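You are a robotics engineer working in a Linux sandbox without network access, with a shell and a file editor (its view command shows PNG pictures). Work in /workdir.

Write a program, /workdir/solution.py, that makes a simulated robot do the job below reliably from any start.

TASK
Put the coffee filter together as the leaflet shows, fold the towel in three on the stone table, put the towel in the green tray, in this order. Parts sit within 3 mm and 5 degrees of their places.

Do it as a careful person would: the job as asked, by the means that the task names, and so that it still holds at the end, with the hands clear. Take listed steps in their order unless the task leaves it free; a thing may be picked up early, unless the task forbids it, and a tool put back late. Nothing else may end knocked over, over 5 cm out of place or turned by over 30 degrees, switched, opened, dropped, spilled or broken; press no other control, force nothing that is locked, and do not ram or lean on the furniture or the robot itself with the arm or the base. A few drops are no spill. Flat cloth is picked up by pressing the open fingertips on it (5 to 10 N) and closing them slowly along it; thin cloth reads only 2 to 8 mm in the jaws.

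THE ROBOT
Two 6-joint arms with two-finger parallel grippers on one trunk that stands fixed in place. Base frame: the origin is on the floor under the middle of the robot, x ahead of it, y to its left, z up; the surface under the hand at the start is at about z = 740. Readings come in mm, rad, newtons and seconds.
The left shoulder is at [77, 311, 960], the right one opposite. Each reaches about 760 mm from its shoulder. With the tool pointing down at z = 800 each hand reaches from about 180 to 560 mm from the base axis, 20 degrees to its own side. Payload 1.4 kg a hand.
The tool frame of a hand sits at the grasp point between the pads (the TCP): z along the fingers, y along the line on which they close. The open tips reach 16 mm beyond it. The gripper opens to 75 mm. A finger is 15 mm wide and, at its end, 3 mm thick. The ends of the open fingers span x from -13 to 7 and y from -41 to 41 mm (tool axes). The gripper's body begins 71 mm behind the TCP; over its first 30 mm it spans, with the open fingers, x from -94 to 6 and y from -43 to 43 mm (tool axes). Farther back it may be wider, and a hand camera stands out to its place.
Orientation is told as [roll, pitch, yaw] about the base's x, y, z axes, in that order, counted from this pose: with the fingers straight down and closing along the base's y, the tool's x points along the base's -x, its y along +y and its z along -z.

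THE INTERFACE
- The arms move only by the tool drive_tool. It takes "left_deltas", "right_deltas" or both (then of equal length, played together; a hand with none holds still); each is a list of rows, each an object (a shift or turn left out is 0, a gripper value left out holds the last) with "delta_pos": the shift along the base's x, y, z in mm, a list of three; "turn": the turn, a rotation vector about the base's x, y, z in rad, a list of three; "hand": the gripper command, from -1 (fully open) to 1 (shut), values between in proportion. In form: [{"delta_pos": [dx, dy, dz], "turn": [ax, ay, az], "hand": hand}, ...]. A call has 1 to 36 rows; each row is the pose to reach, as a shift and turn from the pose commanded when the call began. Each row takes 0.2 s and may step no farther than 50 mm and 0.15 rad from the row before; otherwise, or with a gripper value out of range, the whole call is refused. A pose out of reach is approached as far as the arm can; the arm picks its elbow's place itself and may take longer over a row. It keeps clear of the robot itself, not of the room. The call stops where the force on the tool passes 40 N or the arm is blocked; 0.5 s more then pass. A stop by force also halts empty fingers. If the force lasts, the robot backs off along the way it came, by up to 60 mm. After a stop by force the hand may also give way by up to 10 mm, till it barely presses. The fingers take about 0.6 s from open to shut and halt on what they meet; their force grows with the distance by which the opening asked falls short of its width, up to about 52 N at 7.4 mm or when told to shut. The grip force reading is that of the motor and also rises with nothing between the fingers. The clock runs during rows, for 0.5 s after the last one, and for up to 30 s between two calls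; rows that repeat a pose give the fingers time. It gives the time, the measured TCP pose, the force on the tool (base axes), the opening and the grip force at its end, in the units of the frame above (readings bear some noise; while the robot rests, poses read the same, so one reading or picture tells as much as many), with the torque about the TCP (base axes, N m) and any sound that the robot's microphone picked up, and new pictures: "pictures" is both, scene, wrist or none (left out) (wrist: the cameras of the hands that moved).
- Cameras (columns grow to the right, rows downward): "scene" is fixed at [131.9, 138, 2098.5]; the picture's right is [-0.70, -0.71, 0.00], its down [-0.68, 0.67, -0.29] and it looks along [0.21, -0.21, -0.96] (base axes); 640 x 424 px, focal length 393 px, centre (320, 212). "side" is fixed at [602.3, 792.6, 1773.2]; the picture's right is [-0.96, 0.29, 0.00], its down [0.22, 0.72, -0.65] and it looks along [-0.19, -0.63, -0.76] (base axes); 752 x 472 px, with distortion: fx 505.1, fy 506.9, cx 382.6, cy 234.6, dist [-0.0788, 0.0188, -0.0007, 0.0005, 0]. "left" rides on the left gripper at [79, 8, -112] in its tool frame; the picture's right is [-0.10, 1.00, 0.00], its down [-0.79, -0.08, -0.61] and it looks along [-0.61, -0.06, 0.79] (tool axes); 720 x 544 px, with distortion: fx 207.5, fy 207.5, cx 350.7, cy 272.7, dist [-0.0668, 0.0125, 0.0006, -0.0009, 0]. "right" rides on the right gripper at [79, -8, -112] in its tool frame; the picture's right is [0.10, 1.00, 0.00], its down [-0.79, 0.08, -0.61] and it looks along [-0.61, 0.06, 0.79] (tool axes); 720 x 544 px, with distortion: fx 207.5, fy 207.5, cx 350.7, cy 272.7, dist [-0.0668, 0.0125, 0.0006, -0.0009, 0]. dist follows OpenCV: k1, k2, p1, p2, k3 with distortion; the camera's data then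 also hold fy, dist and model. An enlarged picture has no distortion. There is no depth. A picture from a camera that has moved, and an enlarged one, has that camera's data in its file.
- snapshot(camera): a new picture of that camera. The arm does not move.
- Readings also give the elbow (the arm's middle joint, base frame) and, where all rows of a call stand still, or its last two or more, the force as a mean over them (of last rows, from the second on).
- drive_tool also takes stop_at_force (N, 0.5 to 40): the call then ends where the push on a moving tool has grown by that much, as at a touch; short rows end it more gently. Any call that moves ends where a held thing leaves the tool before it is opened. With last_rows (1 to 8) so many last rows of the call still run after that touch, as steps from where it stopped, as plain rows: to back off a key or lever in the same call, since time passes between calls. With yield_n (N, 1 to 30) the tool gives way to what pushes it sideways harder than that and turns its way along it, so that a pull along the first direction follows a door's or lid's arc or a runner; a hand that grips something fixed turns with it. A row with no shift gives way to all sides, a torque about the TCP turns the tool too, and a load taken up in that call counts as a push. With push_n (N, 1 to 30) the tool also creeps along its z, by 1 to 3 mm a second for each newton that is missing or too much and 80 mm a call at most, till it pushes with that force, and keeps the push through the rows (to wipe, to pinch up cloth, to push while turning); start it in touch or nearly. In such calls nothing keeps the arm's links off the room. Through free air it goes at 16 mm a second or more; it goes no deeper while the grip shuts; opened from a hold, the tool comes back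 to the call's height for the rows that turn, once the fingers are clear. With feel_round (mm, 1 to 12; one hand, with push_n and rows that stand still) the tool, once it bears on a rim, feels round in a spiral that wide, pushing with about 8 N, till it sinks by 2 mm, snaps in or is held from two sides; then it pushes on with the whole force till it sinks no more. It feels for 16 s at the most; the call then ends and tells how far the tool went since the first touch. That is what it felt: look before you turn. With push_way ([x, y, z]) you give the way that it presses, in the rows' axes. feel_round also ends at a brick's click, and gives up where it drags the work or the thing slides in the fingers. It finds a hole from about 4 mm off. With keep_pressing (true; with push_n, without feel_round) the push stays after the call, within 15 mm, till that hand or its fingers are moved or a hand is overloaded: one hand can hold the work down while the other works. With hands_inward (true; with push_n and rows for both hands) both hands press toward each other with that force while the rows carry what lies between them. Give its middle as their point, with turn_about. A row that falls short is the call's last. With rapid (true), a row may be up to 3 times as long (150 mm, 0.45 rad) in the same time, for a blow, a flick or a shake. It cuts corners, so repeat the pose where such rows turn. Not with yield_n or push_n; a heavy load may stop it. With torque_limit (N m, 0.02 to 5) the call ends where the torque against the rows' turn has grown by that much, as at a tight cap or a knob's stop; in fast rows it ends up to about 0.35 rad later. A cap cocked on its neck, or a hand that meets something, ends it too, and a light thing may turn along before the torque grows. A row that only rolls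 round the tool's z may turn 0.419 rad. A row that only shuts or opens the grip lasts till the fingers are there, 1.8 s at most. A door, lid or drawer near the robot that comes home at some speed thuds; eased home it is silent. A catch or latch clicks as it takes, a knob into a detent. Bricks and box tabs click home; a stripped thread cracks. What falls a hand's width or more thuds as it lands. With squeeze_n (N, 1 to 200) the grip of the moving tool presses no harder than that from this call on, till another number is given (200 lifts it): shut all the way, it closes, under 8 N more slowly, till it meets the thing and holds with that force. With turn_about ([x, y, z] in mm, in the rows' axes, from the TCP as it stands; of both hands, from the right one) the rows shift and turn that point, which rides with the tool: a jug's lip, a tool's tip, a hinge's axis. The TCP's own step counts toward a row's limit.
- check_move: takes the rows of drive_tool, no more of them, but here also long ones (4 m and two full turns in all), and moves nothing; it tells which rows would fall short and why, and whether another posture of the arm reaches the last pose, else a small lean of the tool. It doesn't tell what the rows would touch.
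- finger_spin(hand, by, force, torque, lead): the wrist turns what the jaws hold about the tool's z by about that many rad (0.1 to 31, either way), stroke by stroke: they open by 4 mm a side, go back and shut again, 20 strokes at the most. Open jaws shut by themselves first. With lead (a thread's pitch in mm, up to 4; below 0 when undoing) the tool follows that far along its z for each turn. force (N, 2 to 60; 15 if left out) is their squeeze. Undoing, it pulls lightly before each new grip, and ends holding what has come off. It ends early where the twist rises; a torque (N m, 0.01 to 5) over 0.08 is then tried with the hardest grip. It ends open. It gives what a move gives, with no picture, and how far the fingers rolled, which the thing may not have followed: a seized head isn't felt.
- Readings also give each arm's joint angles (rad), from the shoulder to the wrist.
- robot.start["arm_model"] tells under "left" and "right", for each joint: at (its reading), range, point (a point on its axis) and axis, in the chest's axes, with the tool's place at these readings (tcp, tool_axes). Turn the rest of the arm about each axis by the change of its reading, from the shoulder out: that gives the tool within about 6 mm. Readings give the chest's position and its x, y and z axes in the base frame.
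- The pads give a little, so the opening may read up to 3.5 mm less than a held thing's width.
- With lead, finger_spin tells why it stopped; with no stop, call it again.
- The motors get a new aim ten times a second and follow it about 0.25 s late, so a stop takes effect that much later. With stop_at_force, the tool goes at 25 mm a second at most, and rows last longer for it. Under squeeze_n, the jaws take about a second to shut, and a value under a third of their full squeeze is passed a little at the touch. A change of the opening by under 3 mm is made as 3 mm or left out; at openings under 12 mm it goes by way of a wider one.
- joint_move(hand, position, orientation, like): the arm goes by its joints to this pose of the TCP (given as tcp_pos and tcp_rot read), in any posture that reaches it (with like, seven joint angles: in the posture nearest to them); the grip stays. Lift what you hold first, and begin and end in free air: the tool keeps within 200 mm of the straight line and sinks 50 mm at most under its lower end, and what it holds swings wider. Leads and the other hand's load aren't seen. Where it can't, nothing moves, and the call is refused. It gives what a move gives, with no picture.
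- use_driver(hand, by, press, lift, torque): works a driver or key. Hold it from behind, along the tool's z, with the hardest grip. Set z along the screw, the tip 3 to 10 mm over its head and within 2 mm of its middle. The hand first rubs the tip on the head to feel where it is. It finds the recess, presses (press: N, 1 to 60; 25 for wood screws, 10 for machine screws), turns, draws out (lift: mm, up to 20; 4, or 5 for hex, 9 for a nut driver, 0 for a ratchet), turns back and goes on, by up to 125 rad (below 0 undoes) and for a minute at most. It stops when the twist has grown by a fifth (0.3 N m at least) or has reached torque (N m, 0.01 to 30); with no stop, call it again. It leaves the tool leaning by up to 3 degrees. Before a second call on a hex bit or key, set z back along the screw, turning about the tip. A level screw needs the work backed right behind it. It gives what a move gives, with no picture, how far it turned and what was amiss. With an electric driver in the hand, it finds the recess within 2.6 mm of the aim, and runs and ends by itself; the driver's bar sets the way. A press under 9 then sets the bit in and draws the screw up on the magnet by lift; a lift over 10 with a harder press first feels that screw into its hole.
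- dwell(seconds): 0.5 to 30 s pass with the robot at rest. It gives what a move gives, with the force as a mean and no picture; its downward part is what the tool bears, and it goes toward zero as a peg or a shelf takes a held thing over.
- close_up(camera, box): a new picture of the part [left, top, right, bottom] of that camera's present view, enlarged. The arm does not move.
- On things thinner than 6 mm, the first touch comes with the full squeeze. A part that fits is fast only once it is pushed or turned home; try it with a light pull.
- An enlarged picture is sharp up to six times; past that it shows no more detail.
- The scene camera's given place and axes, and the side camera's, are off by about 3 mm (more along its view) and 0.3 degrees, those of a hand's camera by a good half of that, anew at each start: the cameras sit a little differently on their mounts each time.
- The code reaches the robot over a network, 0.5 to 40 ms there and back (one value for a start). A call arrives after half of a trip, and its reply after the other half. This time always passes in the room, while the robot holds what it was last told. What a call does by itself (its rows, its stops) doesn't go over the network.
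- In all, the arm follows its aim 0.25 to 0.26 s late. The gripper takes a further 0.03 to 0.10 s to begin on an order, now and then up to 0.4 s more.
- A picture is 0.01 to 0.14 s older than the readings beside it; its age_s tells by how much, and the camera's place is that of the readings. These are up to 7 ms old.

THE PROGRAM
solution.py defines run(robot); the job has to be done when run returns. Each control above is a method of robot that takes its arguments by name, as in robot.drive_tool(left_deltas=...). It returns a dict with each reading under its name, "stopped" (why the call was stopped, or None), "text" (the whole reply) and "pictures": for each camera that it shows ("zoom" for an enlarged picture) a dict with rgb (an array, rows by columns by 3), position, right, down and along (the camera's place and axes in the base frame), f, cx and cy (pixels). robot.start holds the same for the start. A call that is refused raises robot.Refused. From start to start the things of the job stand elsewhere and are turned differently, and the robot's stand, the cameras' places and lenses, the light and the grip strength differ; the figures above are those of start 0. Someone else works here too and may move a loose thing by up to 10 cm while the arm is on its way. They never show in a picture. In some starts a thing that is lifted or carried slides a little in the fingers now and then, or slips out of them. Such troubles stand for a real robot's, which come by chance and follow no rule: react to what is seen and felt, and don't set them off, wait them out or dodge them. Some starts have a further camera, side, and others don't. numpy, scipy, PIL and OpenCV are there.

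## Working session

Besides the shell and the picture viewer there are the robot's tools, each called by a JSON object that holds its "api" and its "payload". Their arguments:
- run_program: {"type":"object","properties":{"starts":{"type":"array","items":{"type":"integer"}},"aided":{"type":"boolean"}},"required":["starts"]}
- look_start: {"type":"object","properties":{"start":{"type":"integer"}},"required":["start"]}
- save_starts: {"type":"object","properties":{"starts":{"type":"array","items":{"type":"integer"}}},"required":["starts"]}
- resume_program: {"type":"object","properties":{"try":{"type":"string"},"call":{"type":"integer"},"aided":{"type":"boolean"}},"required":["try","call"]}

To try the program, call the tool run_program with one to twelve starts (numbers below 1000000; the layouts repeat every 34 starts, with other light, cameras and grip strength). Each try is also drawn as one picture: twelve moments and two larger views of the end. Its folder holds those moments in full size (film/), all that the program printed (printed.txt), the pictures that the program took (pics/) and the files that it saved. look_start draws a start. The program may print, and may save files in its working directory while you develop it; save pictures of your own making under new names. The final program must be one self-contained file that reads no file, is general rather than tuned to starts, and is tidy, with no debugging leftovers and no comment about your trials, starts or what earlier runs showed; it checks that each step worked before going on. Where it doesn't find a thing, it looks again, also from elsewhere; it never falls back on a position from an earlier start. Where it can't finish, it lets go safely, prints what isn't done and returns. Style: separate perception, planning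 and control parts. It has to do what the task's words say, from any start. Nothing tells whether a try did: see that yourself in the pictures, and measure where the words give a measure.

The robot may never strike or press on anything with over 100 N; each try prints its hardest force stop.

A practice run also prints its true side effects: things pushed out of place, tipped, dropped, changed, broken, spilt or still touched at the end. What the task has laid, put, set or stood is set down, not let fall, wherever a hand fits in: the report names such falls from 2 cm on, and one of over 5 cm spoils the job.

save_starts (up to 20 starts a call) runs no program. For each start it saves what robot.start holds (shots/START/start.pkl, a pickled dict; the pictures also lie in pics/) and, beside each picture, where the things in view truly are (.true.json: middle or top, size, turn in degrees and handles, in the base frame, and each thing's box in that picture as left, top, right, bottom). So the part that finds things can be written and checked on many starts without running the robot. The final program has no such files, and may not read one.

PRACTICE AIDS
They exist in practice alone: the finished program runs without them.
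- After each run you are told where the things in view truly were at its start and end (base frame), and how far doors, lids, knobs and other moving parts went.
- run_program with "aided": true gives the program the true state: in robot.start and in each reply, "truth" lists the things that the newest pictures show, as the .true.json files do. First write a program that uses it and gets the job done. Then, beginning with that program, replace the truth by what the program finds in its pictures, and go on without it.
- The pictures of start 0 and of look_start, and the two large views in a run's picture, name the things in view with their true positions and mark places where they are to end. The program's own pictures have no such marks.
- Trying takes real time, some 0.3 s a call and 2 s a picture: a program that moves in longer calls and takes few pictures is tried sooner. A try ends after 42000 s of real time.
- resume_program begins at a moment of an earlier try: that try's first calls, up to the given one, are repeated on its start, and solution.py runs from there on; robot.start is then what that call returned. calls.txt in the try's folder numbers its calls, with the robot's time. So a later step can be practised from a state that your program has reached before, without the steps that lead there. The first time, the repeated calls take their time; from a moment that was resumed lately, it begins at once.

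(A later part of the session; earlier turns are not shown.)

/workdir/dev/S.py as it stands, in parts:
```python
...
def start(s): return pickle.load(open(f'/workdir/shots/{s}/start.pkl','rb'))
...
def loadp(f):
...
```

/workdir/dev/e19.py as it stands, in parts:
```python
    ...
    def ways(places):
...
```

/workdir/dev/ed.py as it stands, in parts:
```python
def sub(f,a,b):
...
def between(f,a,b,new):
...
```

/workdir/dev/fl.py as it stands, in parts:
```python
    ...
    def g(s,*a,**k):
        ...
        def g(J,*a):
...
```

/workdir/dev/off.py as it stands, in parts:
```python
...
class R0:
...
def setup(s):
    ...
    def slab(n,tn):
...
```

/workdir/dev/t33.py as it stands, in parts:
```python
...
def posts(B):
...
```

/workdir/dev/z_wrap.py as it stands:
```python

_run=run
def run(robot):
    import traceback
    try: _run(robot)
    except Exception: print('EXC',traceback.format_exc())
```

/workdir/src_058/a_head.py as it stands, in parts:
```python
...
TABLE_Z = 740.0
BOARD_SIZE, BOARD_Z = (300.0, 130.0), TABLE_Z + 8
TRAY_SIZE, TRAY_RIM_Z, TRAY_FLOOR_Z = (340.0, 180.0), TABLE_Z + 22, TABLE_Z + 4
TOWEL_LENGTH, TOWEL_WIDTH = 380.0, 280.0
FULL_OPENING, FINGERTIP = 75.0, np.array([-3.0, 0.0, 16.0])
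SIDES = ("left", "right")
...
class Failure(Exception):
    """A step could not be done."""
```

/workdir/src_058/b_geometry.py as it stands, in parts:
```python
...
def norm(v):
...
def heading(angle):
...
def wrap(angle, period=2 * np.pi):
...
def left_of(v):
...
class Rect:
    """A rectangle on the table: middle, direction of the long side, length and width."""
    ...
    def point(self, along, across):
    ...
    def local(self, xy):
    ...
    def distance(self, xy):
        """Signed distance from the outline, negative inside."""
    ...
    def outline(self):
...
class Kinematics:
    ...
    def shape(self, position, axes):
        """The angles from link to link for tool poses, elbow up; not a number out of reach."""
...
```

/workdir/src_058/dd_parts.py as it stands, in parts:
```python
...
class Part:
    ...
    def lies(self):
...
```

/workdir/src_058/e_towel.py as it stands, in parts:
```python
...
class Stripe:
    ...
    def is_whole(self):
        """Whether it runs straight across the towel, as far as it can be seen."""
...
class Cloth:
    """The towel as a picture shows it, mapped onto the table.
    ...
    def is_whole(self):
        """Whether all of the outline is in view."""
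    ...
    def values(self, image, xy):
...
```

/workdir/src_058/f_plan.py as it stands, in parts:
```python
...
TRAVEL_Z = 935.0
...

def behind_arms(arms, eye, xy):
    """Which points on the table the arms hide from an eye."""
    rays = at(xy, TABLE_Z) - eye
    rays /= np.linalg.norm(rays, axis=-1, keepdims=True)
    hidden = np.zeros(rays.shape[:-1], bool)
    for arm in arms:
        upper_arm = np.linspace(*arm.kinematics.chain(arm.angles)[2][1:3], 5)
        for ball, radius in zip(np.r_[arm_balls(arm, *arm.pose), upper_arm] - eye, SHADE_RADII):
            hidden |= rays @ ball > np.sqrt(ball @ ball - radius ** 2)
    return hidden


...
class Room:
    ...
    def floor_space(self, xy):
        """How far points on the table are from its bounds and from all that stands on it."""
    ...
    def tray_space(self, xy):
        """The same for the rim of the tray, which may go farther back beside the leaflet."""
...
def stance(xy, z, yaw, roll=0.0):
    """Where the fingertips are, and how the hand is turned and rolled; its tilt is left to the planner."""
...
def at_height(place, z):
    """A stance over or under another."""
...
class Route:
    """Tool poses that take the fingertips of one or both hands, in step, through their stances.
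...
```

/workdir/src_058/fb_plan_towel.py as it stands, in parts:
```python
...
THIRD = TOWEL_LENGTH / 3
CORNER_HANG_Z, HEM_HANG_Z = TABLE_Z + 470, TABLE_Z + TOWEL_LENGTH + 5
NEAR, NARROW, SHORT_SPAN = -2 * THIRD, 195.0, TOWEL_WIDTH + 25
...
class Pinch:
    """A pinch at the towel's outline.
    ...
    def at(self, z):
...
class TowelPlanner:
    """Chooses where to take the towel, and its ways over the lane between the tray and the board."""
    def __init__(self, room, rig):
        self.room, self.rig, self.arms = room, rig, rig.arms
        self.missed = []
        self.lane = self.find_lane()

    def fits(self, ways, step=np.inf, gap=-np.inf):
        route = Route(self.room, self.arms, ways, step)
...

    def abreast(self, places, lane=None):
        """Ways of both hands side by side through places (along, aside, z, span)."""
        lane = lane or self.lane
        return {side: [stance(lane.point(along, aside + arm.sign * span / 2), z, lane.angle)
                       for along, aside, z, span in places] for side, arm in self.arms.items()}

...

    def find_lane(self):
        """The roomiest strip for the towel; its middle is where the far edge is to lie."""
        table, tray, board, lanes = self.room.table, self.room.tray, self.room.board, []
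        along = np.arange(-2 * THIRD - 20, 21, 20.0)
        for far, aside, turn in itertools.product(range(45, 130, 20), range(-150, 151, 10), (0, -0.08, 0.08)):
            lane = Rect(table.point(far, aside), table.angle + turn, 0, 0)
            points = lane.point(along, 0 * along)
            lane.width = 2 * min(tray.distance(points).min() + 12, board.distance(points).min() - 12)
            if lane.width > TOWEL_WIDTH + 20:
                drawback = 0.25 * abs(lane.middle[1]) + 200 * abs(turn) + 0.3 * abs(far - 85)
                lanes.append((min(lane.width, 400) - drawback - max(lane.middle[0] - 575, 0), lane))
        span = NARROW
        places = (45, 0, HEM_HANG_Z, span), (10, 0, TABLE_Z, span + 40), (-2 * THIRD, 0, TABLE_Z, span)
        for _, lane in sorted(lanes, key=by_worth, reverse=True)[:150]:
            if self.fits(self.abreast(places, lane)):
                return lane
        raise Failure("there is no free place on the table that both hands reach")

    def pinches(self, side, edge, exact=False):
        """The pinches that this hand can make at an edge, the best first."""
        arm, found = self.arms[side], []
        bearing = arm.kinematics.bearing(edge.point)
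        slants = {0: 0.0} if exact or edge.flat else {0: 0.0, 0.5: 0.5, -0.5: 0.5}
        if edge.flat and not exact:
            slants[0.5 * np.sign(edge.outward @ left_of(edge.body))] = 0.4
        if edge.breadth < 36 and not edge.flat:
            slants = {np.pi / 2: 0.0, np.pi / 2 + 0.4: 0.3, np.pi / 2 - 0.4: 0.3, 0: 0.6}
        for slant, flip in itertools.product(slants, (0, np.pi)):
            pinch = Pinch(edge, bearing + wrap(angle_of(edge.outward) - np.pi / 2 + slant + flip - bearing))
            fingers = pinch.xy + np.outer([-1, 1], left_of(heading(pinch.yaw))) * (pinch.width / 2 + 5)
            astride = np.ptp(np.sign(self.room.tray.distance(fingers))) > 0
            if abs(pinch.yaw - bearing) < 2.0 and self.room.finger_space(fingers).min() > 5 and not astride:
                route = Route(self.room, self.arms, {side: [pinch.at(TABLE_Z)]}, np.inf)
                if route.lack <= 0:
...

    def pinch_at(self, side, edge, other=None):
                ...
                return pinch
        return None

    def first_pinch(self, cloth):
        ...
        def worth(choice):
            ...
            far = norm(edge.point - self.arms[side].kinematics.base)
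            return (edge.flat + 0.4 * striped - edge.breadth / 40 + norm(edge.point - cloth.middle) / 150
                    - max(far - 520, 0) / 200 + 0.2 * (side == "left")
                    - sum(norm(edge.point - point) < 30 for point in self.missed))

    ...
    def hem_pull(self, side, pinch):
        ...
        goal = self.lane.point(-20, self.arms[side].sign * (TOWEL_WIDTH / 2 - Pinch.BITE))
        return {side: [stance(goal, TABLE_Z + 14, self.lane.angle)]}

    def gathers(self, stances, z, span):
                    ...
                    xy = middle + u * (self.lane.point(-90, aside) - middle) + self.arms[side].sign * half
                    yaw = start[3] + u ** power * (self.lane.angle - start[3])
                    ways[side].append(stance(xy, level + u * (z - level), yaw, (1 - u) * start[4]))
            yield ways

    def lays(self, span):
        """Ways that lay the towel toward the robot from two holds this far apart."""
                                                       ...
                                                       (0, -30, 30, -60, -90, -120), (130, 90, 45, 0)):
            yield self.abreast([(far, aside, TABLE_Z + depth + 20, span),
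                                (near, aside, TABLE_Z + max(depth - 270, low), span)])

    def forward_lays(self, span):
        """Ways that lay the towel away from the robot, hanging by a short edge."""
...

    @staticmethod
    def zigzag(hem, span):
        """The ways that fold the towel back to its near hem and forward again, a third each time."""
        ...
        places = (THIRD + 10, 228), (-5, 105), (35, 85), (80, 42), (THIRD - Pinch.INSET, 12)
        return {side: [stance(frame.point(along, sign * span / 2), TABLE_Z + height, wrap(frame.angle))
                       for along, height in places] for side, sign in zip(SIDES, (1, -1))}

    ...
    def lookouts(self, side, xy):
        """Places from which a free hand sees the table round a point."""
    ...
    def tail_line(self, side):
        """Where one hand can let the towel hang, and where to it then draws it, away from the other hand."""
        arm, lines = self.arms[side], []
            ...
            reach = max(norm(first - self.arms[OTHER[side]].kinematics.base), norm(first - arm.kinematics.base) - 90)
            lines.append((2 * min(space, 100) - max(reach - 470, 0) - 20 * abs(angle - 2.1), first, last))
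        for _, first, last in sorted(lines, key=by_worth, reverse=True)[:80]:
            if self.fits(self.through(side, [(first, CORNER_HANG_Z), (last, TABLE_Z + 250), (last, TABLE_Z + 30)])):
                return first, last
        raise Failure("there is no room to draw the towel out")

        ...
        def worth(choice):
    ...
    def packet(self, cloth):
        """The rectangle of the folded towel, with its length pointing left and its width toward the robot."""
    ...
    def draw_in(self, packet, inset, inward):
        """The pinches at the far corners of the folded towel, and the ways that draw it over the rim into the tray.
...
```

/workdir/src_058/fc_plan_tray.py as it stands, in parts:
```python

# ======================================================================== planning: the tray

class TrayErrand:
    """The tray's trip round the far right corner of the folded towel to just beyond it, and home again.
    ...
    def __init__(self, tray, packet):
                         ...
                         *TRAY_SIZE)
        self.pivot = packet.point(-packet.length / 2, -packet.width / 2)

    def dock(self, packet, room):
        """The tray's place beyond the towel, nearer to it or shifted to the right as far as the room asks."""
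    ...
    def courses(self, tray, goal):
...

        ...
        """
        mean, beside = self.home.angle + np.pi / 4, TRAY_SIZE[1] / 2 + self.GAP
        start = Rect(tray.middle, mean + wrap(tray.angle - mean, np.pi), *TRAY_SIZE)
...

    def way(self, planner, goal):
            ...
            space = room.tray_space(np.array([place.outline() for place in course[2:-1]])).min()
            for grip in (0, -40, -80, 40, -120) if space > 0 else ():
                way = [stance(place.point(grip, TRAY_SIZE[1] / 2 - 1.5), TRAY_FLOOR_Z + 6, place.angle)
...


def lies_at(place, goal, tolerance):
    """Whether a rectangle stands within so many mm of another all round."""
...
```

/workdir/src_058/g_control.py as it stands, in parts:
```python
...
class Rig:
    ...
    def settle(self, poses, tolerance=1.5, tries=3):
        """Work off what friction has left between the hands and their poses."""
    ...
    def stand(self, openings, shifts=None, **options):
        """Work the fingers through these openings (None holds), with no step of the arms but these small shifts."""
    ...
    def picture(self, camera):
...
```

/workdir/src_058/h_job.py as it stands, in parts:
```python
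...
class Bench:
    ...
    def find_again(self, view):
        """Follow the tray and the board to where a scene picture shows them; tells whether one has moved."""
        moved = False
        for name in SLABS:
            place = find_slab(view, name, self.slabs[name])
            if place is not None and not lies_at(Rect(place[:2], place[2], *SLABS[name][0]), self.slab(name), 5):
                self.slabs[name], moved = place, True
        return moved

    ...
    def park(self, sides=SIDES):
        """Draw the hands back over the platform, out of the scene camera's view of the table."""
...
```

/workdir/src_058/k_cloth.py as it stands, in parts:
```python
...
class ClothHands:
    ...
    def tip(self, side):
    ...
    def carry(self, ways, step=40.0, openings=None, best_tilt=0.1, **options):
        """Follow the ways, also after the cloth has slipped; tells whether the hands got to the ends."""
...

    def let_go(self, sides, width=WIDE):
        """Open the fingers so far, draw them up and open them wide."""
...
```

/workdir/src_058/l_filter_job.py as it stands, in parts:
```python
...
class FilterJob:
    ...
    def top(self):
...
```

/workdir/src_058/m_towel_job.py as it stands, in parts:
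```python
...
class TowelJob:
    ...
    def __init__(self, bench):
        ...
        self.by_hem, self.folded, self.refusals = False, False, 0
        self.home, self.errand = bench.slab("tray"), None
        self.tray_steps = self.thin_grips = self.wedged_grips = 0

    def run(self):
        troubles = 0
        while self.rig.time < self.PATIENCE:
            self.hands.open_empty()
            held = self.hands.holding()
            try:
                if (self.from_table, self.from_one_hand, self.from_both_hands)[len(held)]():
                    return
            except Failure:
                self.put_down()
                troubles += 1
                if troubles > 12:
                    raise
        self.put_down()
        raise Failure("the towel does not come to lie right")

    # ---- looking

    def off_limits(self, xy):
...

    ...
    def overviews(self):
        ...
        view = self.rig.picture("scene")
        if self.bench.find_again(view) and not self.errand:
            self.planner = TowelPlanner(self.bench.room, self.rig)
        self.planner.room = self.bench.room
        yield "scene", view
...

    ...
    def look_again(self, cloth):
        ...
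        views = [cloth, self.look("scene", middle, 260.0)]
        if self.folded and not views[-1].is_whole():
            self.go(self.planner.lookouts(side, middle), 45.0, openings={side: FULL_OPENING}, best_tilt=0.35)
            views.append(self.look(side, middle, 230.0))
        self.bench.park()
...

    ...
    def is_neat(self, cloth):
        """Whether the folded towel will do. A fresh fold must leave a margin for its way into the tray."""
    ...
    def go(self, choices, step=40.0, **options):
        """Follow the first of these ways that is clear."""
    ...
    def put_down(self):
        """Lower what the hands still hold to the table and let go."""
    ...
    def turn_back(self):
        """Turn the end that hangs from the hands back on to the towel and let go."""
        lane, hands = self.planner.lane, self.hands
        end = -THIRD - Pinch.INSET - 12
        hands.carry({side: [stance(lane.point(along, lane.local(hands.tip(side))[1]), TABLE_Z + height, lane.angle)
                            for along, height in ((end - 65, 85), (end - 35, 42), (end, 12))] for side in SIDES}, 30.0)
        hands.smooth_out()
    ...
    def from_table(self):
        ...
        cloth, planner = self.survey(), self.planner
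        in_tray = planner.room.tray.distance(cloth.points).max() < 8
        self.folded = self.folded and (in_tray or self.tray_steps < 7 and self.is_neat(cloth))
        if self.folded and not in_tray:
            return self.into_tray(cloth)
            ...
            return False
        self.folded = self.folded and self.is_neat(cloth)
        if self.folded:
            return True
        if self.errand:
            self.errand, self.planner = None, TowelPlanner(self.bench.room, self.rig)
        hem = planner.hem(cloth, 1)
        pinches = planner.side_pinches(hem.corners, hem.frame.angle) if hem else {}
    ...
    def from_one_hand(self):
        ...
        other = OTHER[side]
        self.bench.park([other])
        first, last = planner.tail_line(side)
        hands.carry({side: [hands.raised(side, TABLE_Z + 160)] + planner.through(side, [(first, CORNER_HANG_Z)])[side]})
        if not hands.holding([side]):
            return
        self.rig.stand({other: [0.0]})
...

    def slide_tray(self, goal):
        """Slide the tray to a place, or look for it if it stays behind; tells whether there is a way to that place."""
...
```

```bash
cd /workdir/dev; cat > t77.py <<'EOF'
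# lanes and tail lines of all layouts (offline)
from off import *
out={}
for s in range(34):
    if s in(14,32): continue
    try: T,rig,B,sc=setup(s)
    except Exception as e: print(s,'setup',e); continue
    bd=B.slab('board'); B.posts=[(*max((bd.point(a,0) for a in(-70,70)),key=lambda p:p[0]),28.,892.)]; rig.is_clear=lambda p:True
    P=TowelPlanner(B.room,rig); tl=[P.tail_line(h) for h in SIDES]
    out[s]=np.r_[P.lane.middle,P.lane.angle*100,np.ravel(tl)].round().astype(int).tolist(); print(s,out[s],[int(B.table.distance(t[1])) for t in tl])
EOF
python3 t77.py > /tmp/lanes_before.txt; awk '{print $1,$2,$3,$4,$(NF-1),$NF}' /tmp/lanes_before.txt | tr '\n' ';'; cat t44.py | head -30
```

```text
0 [510, -90, -4, [-99, -122];1 [510, -44, 3, [-122, -122];2 [548, -42, -3, [-122, -122];3 [559, -23, 2, [-122, -122];4 [564, -6, -6, [-122, -122];5 [571, -108, 5, [-82, -152];6 [574, 2, -3, [-132, -132];7 [559, 94, 1, [-122, -152];8 [577, -22, 5, [-106, -135];9 [572, -33, 3, [-102, -132];10 [532, -74, 1, [-99, -122];11 [528, -81, -2, [-99, -122];12 [506, 27, -7, [-139, -122];13 [568, 30, 4, [-132, -132];15 [574, -11, -5, [-122, -122];16 [567, -85, -4, [-99, -122];17 [525, -120, 0, [-99, -152];18 [527, 30, -11, [-109, -137];19 [512, -17, 5, [-122, -139];20 [565, -20, 4, [-122, -122];21 [576, 80, -2, [-122, -152];22 [575, -3, -2, [-122, -122];23 [529, 11, -15, [-111, -109];24 [524, 0, 1, [-122, -122];25 [550, -73, 1, [-99, -122];26 [558, -47, -8, [-152, -122];27 [580, -44, 8, [-104, -133];28 [562, 3, 1, [-122, -122];29 [528, -73, -1, [-99, -122];30 [573, 21, 0, [-122, -122];31 [563, -41, -3, [-122, -122];33 [519, 90, -2, [-122, -122];from off import *
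rng=np.random.default_rng(0)
for s in range(34):
    T,rig,B,sc=setup(s); rig.is_clear=lambda p:True; b=B.slab('board'); ls=np.sign(b.local(B.slab('tray').middle)[1]); B.posts=[(*b.point(60,-ls*10),32.,895.)]
    try: P=TowelPlanner(B.room,rig)
    except Failure: print(s,'no lane'); continue
    L=P.lane; home=B.slabs['tray'].copy(); out=[]
    for da,dy,dt in ((0,0,0),(30,15,.1),(30,-15,-.1),(-30,0,0)):
        B.slabs['tray']=home.copy(); P.room=B.room
        pk=Rect(L.point(max(-205,385-L.middle[0])+da,dy),L.angle+np.pi/2+dt,285,130); E=TrayErrand(B.slab('tray'),pk); d=E.dock(pk,B.room)
        w=E.way(P,d)
        try: r=Route(P.room,P.arms,{'right':w},np.inf); o='g%d t%.2f'%(round(d.local(w[-1])[0]),abs(r.tilts['right']).max())
        except TypeError: o="NOWAY"
        B.slabs['tray']=np.r_[d.middle,d.angle]; P.room=B.room; pi,ways=P.draw_in(pk,24)
        if len(pi)==2: r=Route(P.room,P.arms,{k:[pi[k].at(TABLE_Z)]+ways[k] for k in pi},np.inf); o+=' draw %d t%.2f'%(r.lack,max(abs(t).max() for t in r.tilts.values()))
        else: o+=' NOPINCH'
        if E.way(P,E.home) is None: o+=" NOBACK"
        out.append(o)
    print('%2d'%s,' | '.join(out),flush=True)
```

```bash
cd /workdir/dev; grep -n "lane.width\|\.width" ../src/fb_plan_towel.py ../src/m_towel_job.py | grep lane; cat > /tmp/p.py <<'EOF'
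from ed import *
F='fb_plan_towel.py'
sub(F,'''        self.lane = self.find_lane()
''','''        self.lane = self.find_lane()
        self.tail_lines = {side: self.lane and self.tail_line(side) for side in SIDES}
''')
sub(F,'''    def abreast(self, places, lane=None):''','''    def hold(self, side, xy, z, yaw):
        """The stance of a hand that carries cloth. Far to the side of its shoulder it leans, to reach farther."""
        aside = (xy - self.arms[side].kinematics.base) @ left_of(heading(yaw))
        return stance(xy, z, yaw, np.clip((aside - np.clip(aside, -330, 330)) / 300, -0.5, 0.5) * (z > TABLE_Z))

    def abreast(self, places, lane=None):''')
sub(F,'''[stance(lane.point(along, aside + arm.sign * span / 2), z, lane.angle)''','''[self.hold(side, lane.point(along, aside + arm.sign * span / 2), z, lane.angle)''')
between(F,'    def find_lane(self):','    def pinches(self, side, edge, exact=False):','''    def straight_lanes(self):
        """Strips between the tray and the board, each with its worth."""
        table, tray, board = self.room.table, self.room.tray, self.room.board
        along = np.arange(-2 * THIRD - 20, 21, 20.0)
        for far, aside, turn in itertools.product(range(45, 130, 20), range(-150, 151, 10), (0, -0.08, 0.08)):
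            lane = Rect(table.point(far, aside), table.angle + turn, 0, 0)
            points = lane.point(along, 0 * along)
            width = 2 * min(tray.distance(points).min() + 12, board.distance(points).min() - 12)
            if width > TOWEL_WIDTH + 20 and abs(lane.middle[1]) < 260:
                drawback = 0.25 * abs(lane.middle[1]) + 200 * abs(turn) + 0.3 * abs(far - 85)
                yield min(width, 400) - drawback - max(lane.middle[0] - 575, 0), lane

    def slanting_lanes(self):
        """The same for a robot that stands at a slant to the table: strips with room for the tray beyond them."""
        room = self.room
        for angle, *middle in itertools.product(np.arange(0, 0.51, 0.1), range(440, 561, 20), range(-280, 1, 20)):
            lane = Rect(middle, angle, 0, 0)
            towel = Rect(lane.point(10 - THIRD, 0), angle, 2 * THIRD + 20, TOWEL_WIDTH).outline()
            space = min(room.floor_space(towel).min() + 20,
                        room.tray_space(Rect(lane.point(-10, 0), angle + np.pi / 2, *TRAY_SIZE).outline()).min())
            if space > 0:
                yield min(space, 40) - 0.3 * max(norm(lane.middle - arm.kinematics.base) for arm in self.arms.values()), lane

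    def find_lane(self):
        """The roomiest strip for the towel that both hands reach, or None. Its middle is where the far edge lies."""
        places = (45, 0, HEM_HANG_Z, NARROW), (10, 0, TABLE_Z, NARROW + 40), (-2 * THIRD, 0, TABLE_Z + 1, NARROW)
        for lanes in (self.straight_lanes, self.slanting_lanes):
            for _, lane in sorted(lanes(), key=by_worth, reverse=True)[:150]:
                if self.fits(self.abreast(places, lane)):
                    return lane
        return None

''')
sub(F,'''            return (edge.flat + 0.4 * striped - edge.breadth / 40 + norm(edge.point - cloth.middle) / 150
                    - max(far - 520, 0) / 200 + 0.2 * (side == "left")
''','''            return (edge.flat + 0.4 * striped - edge.breadth / 40 + norm(edge.point - cloth.middle) / 150
                    - max(far - 520, 0) / 200 + 0.2 * (side == "left") - 3 * (self.tail_lines[side] is None)
''')
sub(F,'''        return {side: [stance(goal, TABLE_Z + 14, self.lane.angle)]}''','''        return {side: [self.hold(side, goal, TABLE_Z + 14, self.lane.angle)]}''')
sub(F,'''                    yaw = start[3] + u ** power * (self.lane.angle - start[3])
                    ways[side].append(stance(xy, level + u * (z - level), yaw, (1 - u) * start[4]))
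''','''                    yaw = start[3] + u ** power * (self.lane.angle - start[3])
                    *place, lean = self.hold(side, xy, level + u * (z - level), yaw)
                    ways[side].append(np.r_[place, max(lean, (1 - u) * start[4], key=abs)])
''')
sub(F,'''            yield self.abreast([(far, aside, TABLE_Z + depth + 20, span),
                                (near, aside, TABLE_Z + max(depth - 270, low), span)])
''','''            if self.room.table.distance(self.lane.point(near, aside + span / 2)) < 25:
                yield self.abreast([(far, aside, TABLE_Z + depth + 20, span),
                                    (near, aside, TABLE_Z + max(depth - 270, low), span)])
''')
sub(F,'''    @staticmethod
    def zigzag(hem, span):''','''    def zigzag(self, hem, span):''')
sub(F,'''[stance(frame.point(along, sign * span / 2), TABLE_Z + height, wrap(frame.angle))''','''[self.hold(side, frame.point(along, sign * span / 2), TABLE_Z + height, wrap(frame.angle))''')
sub(F,'''        """Where one hand can let the towel hang, and where to it then draws it, away from the other hand."""''','''        """Where one hand can let the towel hang and where to it then draws it, away from the other hand; or None."""''')
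sub(F,'''            lines.append((2 * min(space, 100) - max(reach - 470, 0) - 20 * abs(angle - 2.1), first, last))
''','''            if space > 0:
                lines.append((2 * min(space, 100) - max(reach - 470, 0) - 20 * abs(angle - 2.1), first, last))
''')
sub(F,'''        raise Failure("there is no room to draw the towel out")''','''        return None''')

F='fc_plan_tray.py'
sub(F,'planning: the tray','planning: the tray and the board')
sub(F,'''        self.pivot = packet.point(-packet.length / 2, -packet.width / 2)
''','''        self.pivot = packet.point(-packet.length / 2, -packet.width / 2)
        self.half_turned = (self.home.angle + packet.angle) / 2
''')
sub(F,'mean, beside = self.home.angle + np.pi / 4, TRAY_SIZE','mean, beside = self.half_turned, TRAY_SIZE')
sub(F,'(0, -40, -80, 40, -120) if','(0, -40, -80, 40, -120, 90, 135) if')
sub(F,'''def lies_at(place''','''def board_way(planner, board, goal):
    """The way on which the right hand's fingertips push the board sideways to a goal, or None.

    Where they cannot get behind it, they drag it by its top. They keep as near to the stack's weight as they may.
    """
    table, half = planner.room.table, BOARD_SIZE[1] / 2
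    board, goal = (Rect(place.middle, table.angle + wrap(place.angle - table.angle, np.pi), *BOARD_SIZE)
                   for place in (board, goal))
    sense, stack = np.sign(board.local(goal.middle)[1]), board.local(planner.room.posts[0])[0]
    contacts = (-sense * (half + 22), -sense * (half + 4), TABLE_Z), (-40, 20 * sense - 40, BOARD_Z)
    for (first, last, z), gap in itertools.product(contacts, (100, 115, 130)):
        way = [stance(place.point(stack - np.copysign(gap, stack), across), z, place.angle + np.pi / 2)
               for place, across in ((board, first), (goal, last))]
        if planner.fits({"right": way}):
            return way
    return None


def board_aside(planner):
    """The place farthest to the left to which the board can be pushed and from which it can be fetched back."""
    board, table = planner.room.board, planner.room.table
    places = (Rect(board.middle + shift * table.across, board.angle, *BOARD_SIZE) for shift in range(185, 60, -15))
    return next((place for place in places if board_way(planner, board, place) and board_way(planner, place, board)),
                board)


def lies_at(place''')

F='f_plan.py'
sub(F,'''def behind_arms(arms, eye, xy):
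    """Which points on the table the arms hide from an eye."""
    rays = at(xy, TABLE_Z) - eye
    rays /= np.linalg.norm(rays, axis=-1, keepdims=True)
    hidden = np.zeros(rays.shape[:-1], bool)
''','''def behind_robot(arms, eye, xy):
    """Which points on the table these arms and their platform hide from an eye."""
    rays = at(xy, TABLE_Z) - eye
    x, y, _ = np.moveaxis(eye + rays * max(eye[2] - 850, 0) / (eye[2] - TABLE_Z), -1, 0)
    rays /= np.linalg.norm(rays, axis=-1, keepdims=True)
    hidden = (x < 160) & (abs(y) < 425)
''')

F='h_job.py'
sub(F,'''        """Follow the tray and the board to where a scene picture shows them; tells whether one has moved."""
        moved = False
''','''        """Follow the tray and the board, with what stands on it, in a picture; tells whether one has moved."""
        board, moved = self.slab("board"), False
''')
sub(F,'''                self.slabs[name], moved = place, True
''','''                place[2] = self.slabs[name][2] + wrap(place[2] - self.slabs[name][2], np.pi)
                self.slabs[name], moved = place, True
        self.posts = [(*self.slab("board").point(*board.local(post)), *post[2:]) if board.distance(post) < 0 else post
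                      for post in self.posts]
''')

F='k_cloth.py'
sub(F,'''    def let_go(self, sides, width=WIDE):''','''    def shove(self, way):
        """Set the right hand's open fingertips down and slide them along a way, bearing lightly."""
        first, last = way
        bearing = {"push_n": 3.0 if first[2] < BOARD_Z else 6.0, "push_way": [0, 0, -1]}
        self.carry({"right": [at_height(first, z) for z in (TRAVEL_Z, BOARD_Z + 40, BOARD_Z + 6)]},
                   (45.0, 40.0, 14.0), {"right": FULL_OPENING})
        self.rig.settle({"right": self.arms["right"].aim}, 2.0, 1)
        self.rig.stand({"right": [None] * 8}, **bearing)
        try:
            self.carry({"right": [at_height(last, self.tip("right")[2])]}, 9.0, **bearing)
        finally:
            self.let_go(["right"], FULL_OPENING)

    def let_go(self, sides, width=WIDE):''')

F='m_towel_job.py'
sub(F,'behind_arms','behind_robot')
sub(F,'''        self.home, self.errand = bench.slab("tray"), None
''','''        self.home, self.errand, self.views_in_tray = bench.slab("tray"), None, []
''')
sub(F,'''    def run(self):
        troubles = 0
''','''    def run(self):
        """Do the job, with the board pushed aside meanwhile if it lies where both hands have to work."""
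        if self.planner.lane:
            return self.work()
        home = self.bench.slab("board")
        try:
            self.shove_board(board_aside(self.planner))
            self.planner = TowelPlanner(self.bench.room, self.rig)
            if not self.planner.lane:
                raise Failure("there is no free place on the table that both hands reach")
            self.work()
        finally:
            if not self.shove_board(home):
                raise Failure("the board does not go back to its place")

    def work(self):
        troubles = 0
''')
sub(F,'''        if self.bench.find_again(view) and not self.errand:
            self.planner = TowelPlanner(self.bench.room, self.rig)
''','''        if self.bench.find_again(view) and not self.errand:
            self.plan_anew()
''')
sub(F,'''            self.errand, self.planner = None, TowelPlanner(self.bench.room, self.rig)
''','''            self.errand = None
            self.plan_anew()
''')
sub(F,'''    # ---- looking
''','''    def plan_anew(self):
        planner = TowelPlanner(self.bench.room, self.rig)
        if planner.lane:
            self.planner = planner

    # ---- looking
''')
sub(F,'''        if self.folded and not views[-1].is_whole():
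            self.go(self.planner.lookouts(side, middle), 45.0, openings={side: FULL_OPENING}, best_tilt=0.35)
''','''        if self.folded and not views[-1].is_whole() and not any(view.is_whole() for view in self.views_in_tray):
            self.go(self.planner.lookouts(side, middle), 45.0, openings={side: FULL_OPENING}, best_tilt=0.35)
''')
sub(F,'''        lane, hands = self.planner.lane, self.hands
        end = -THIRD - Pinch.INSET - 12
        hands.carry({side: [stance(lane.point(along, lane.local(hands.tip(side))[1]), TABLE_Z + height, lane.angle)
''','''        lane, hold, hands = self.planner.lane, self.planner.hold, self.hands
        end = -THIRD - Pinch.INSET - 12
        hands.carry({side: [hold(side, lane.point(along, lane.local(hands.tip(side))[1]), TABLE_Z + height, lane.angle)
''')
sub(F,'''        in_tray = planner.room.tray.distance(cloth.points).max() < 8
''','''        in_tray = planner.room.tray.distance(cloth.points).max() < 8
        self.views_in_tray = self.views_in_tray + [cloth] if in_tray else []
''')
sub(F,'''        self.folded = self.folded and self.is_neat(cloth)
''','''        self.folded = self.folded and self.is_neat(max(self.views_in_tray[::-1], key=Cloth.is_whole))
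''')
sub(F,'''        self.bench.park([other])
        first, last = planner.tail_line(side)
''','''        self.bench.park([other])
        if planner.tail_lines[side] is None:
            return self.put_down()
        first, last = planner.tail_lines[side]
''')
sub(F,'''    def slide_tray(self, goal):''','''    def shove_board(self, goal):
        """Push the board, with the filter on it, to a place; tells whether it has got there."""
        for _ in range(5):
            board = self.bench.slab("board")
            way = abs(goal.local(board.middle)[1]) > 15 and board_way(self.planner, board, goal)
            if not way:
                break
            self.bench.park()
            self.hands.shove(way)
            self.bench.park()
            if not self.bench.find_again(self.rig.picture("scene")):
                self.bench.find_again(self.rig.picture("right"))
            self.planner.room = self.bench.room
        board = self.bench.slab("board")
        return norm(board.middle - goal.middle) < 45 and abs(wrap(board.angle - goal.angle, np.pi)) < 0.45

    def slide_tray(self, goal):''')
EOF
PYTHONPATH=.:$PYTHONPATH python3 /tmp/p.py; sed -i 's/behind_arms/behind_robot/g' *.py; python3 t77.py > /tmp/lanes_after.txt; diff /tmp/lanes_before.txt /tmp/lanes_after.txt && echo same
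cat > t78.py <<'EOF'
from S import *
for s in (48,66):
    B,n,T=loadp(f'/workdir/runs/059_start{s}/ck_cal.pkl'); rig=B.rig; rig.is_clear=lambda p:True
    def post(): bd=B.slab('board'); B.posts=[(*min((bd.point(a,0) for a in(-112,112)),key=lambda p:p[0]),28.,892.)]
    post(); P=TowelPlanner(B.room,rig); print(s,'lane',P.lane and P.lane.middle); home=B.slab('board'); g=board_aside(P)
    print(' aside',norm(g.middle-home.middle),board_way(P,home,g),board_way(P,g,home))
    B.slabs['board']=np.r_[g.middle,g.angle]; post(); t0=time.time(); P=TowelPlanner(B.room,rig); L=P.lane; print(' lane',L.middle,L.angle,P.tail_lines,time.time()-t0)
    for sp in (200,250,330,380,440):
        w=next((w for w in P.lays(sp) if P.fits(w)),None); print('  lay',sp,w and [np.r_[L.local(a),a[2]-740,a[4]*10].astype(int).tolist() for a in w['left']])
    w=next((w for w in P.forward_lays(250) if P.fits(w)),None); print('  fwd',w and [np.r_[L.local(a),a[2]-740].astype(int).tolist() for a in w['left']])
    home=B.slabs['tray'].copy(); out=[]
    for da,dy,dt in ((0,0,0),(30,15,.1),(30,-15,-.1),(-30,0,0)):
        B.slabs['tray']=home.copy(); P.room=B.room
        pk=Rect(L.point(-190+da,dy),L.angle+np.pi/2+dt,285,130); E=TrayErrand(B.slab('tray'),pk); d=E.dock(pk,B.room)
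        w=E.way(P,d); o='dock %d '%B.room.tray_space(d.outline()).min()
        try: r=Route(P.room,P.arms,{'right':w},np.inf); o+='g%d t%.2f'%(round(d.local(w[-1])[0]),abs(r.tilts['right']).max())
        except TypeError: o+="NOWAY"
        B.slabs['tray']=np.r_[d.middle,d.angle]; P.room=B.room; pi,ways=P.draw_in(pk,24,0)
        if len(pi)==2: r=Route(P.room,P.arms,{k:[pi[k].at(TABLE_Z)]+ways[k] for k in pi},np.inf); o+=' draw %d t%.2f'%(r.lack,max(abs(t).max() for t in r.tilts.values()))
        else: o+=' NOPINCH'
        if E.way(P,E.home) is None: o+=" NOBACK"
        print('  ',o)
EOF
python3 t78.py
```

```text
../src/fb_plan_towel.py:94:            lane.width = 2 * min(tray.distance(points).min() + 12, board.distance(points).min() - 12)
../src/fb_plan_towel.py:95:            if lane.width > TOWEL_WIDTH + 20:
../src/fb_plan_towel.py:97:                lanes.append((min(lane.width, 400) - drawback - max(lane.middle[0] - 575, 0), lane))
same
48 lane None
 aside 184.99999999999997 [array([ 348.55, -157.48,  740.  ,    0.78,    0.  ]), array([498.99, -21.21, 740.  ,   0.78,   0.  ])] [array([512.81,   6.01, 748.  ,   0.78,   0.  ]), array([ 360.96, -131.67,  748.  ,    0.78,    0.  ])]
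 lane [ 460. -260.] 0.0 {'left': (array([ 300., -260.]), array([348.44,  20.85])), 'right': (array([ 300., -110.]), array([ 207.86, -379.7 ]))} 0.4968540668487549
  lay 200 [[45, 100, 400, -4], [-250, 100, 110, -4]]
  lay 250 [[90, 125, 400, -3], [-250, 125, 110, -3]]
  lay 330 [[45, 165, 303, -2], [-253, 165, 40, -2]]
  lay 380 [[0, 190, 270, -1], [-253, 190, 40, -1]]
  lay 440 [[0, 250, 239, 0], [-225, 250, 40, 0]]
  fwd [[-220, 125, 400], [80, 125, 110]]
   dock 19 NOWAY draw 0 t0.80 NOBACK
   dock 2 NOWAY draw 3 t0.80 NOBACK
   dock -12 NOWAY draw 28 t1.00 NOBACK
   dock 39 NOWAY draw 0 t0.70 NOBACK
66 lane None
 aside 170.0 [array([ 497.1 , -176.59,  740.  ,    0.73,    0.  ]), array([637.85, -51.96, 740.  ,   0.73,   0.  ])] [array([658.31, -31.35, 748.  ,   0.73,   0.  ]), array([ 516.08, -157.32,  748.  ,    0.73,    0.  ])]
 lane [ 520. -180.] 0.5 {'left': None, 'right': (array([ 406.65, -139.37]), array([ 384.1 , -423.48]))} 0.5272257328033447
  lay 200 [[130, 99, 400, -5], [-278, 99, 110, -5]]
  lay 250 [[130, 125, 400, -5], [-278, 124, 110, -5]]
  lay 330 [[130, 134, 303, -5], [-253, 135, 40, -5]]
  lay 380 [[130, 160, 270, -5], [-253, 160, 40, -5]]
  lay 440 [[45, 160, 239, -5], [-253, 160, 40, -5]]
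  fwd [[-160, 124, 400], [140, 125, 110]]
   dock 29 NOWAY draw 3 t0.75 NOBACK
   dock 19 NOWAY NOPINCH NOBACK
   dock 22 NOWAY draw 44 t1.10 NOBACK
   dock 22 NOWAY NOPINCH NOBACK
```

```bash
cd /workdir; ls; wc -l src/*.py; cat dev/mk.sh; ls runs | tail -20
```

```text
__pycache__
dev
notes
pics
runs
shots
solution.py
src
src_032
src_039
src_044
src_045
src_046
src_049
src_052
src_057
src_058
start0
    23 src/a_head.py
   282 src/b_geometry.py
   172 src/d_room.py
   170 src/dd_parts.py
   264 src/e_towel.py
   146 src/f_plan.py
   177 src/fa_plan_filter.py
   315 src/fb_plan_towel.py
    87 src/fc_plan_tray.py
   286 src/g_control.py
   123 src/h_job.py
   137 src/k_cloth.py
   437 src/l_filter_job.py
   347 src/m_towel_job.py
    22 src/n_run.py
  2988 total
#!/bin/bash
# usage: mk.sh [dev files...] -> solution.py = src/*.py + dev files
cd /workdir/dev; if [ $# -gt 0 ]; then cat $(LC_ALL=C ls ../src/*.py) "$@" z_wrap.py; else cat $(LC_ALL=C ls ../src/*.py); fi > /workdir/solution.py; python3 -m py_compile /workdir/solution.py
057_start177
057_start178
057_start179
057_start180
057_start181
057_start182
058_start1001
058_start1002
058_start1003
058_start1004
058_start1005
058_start1006
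058_start1007
058_start1008
058_start1009
058_start1010
058_start1011
058_start1012
059_start48
059_start66
```

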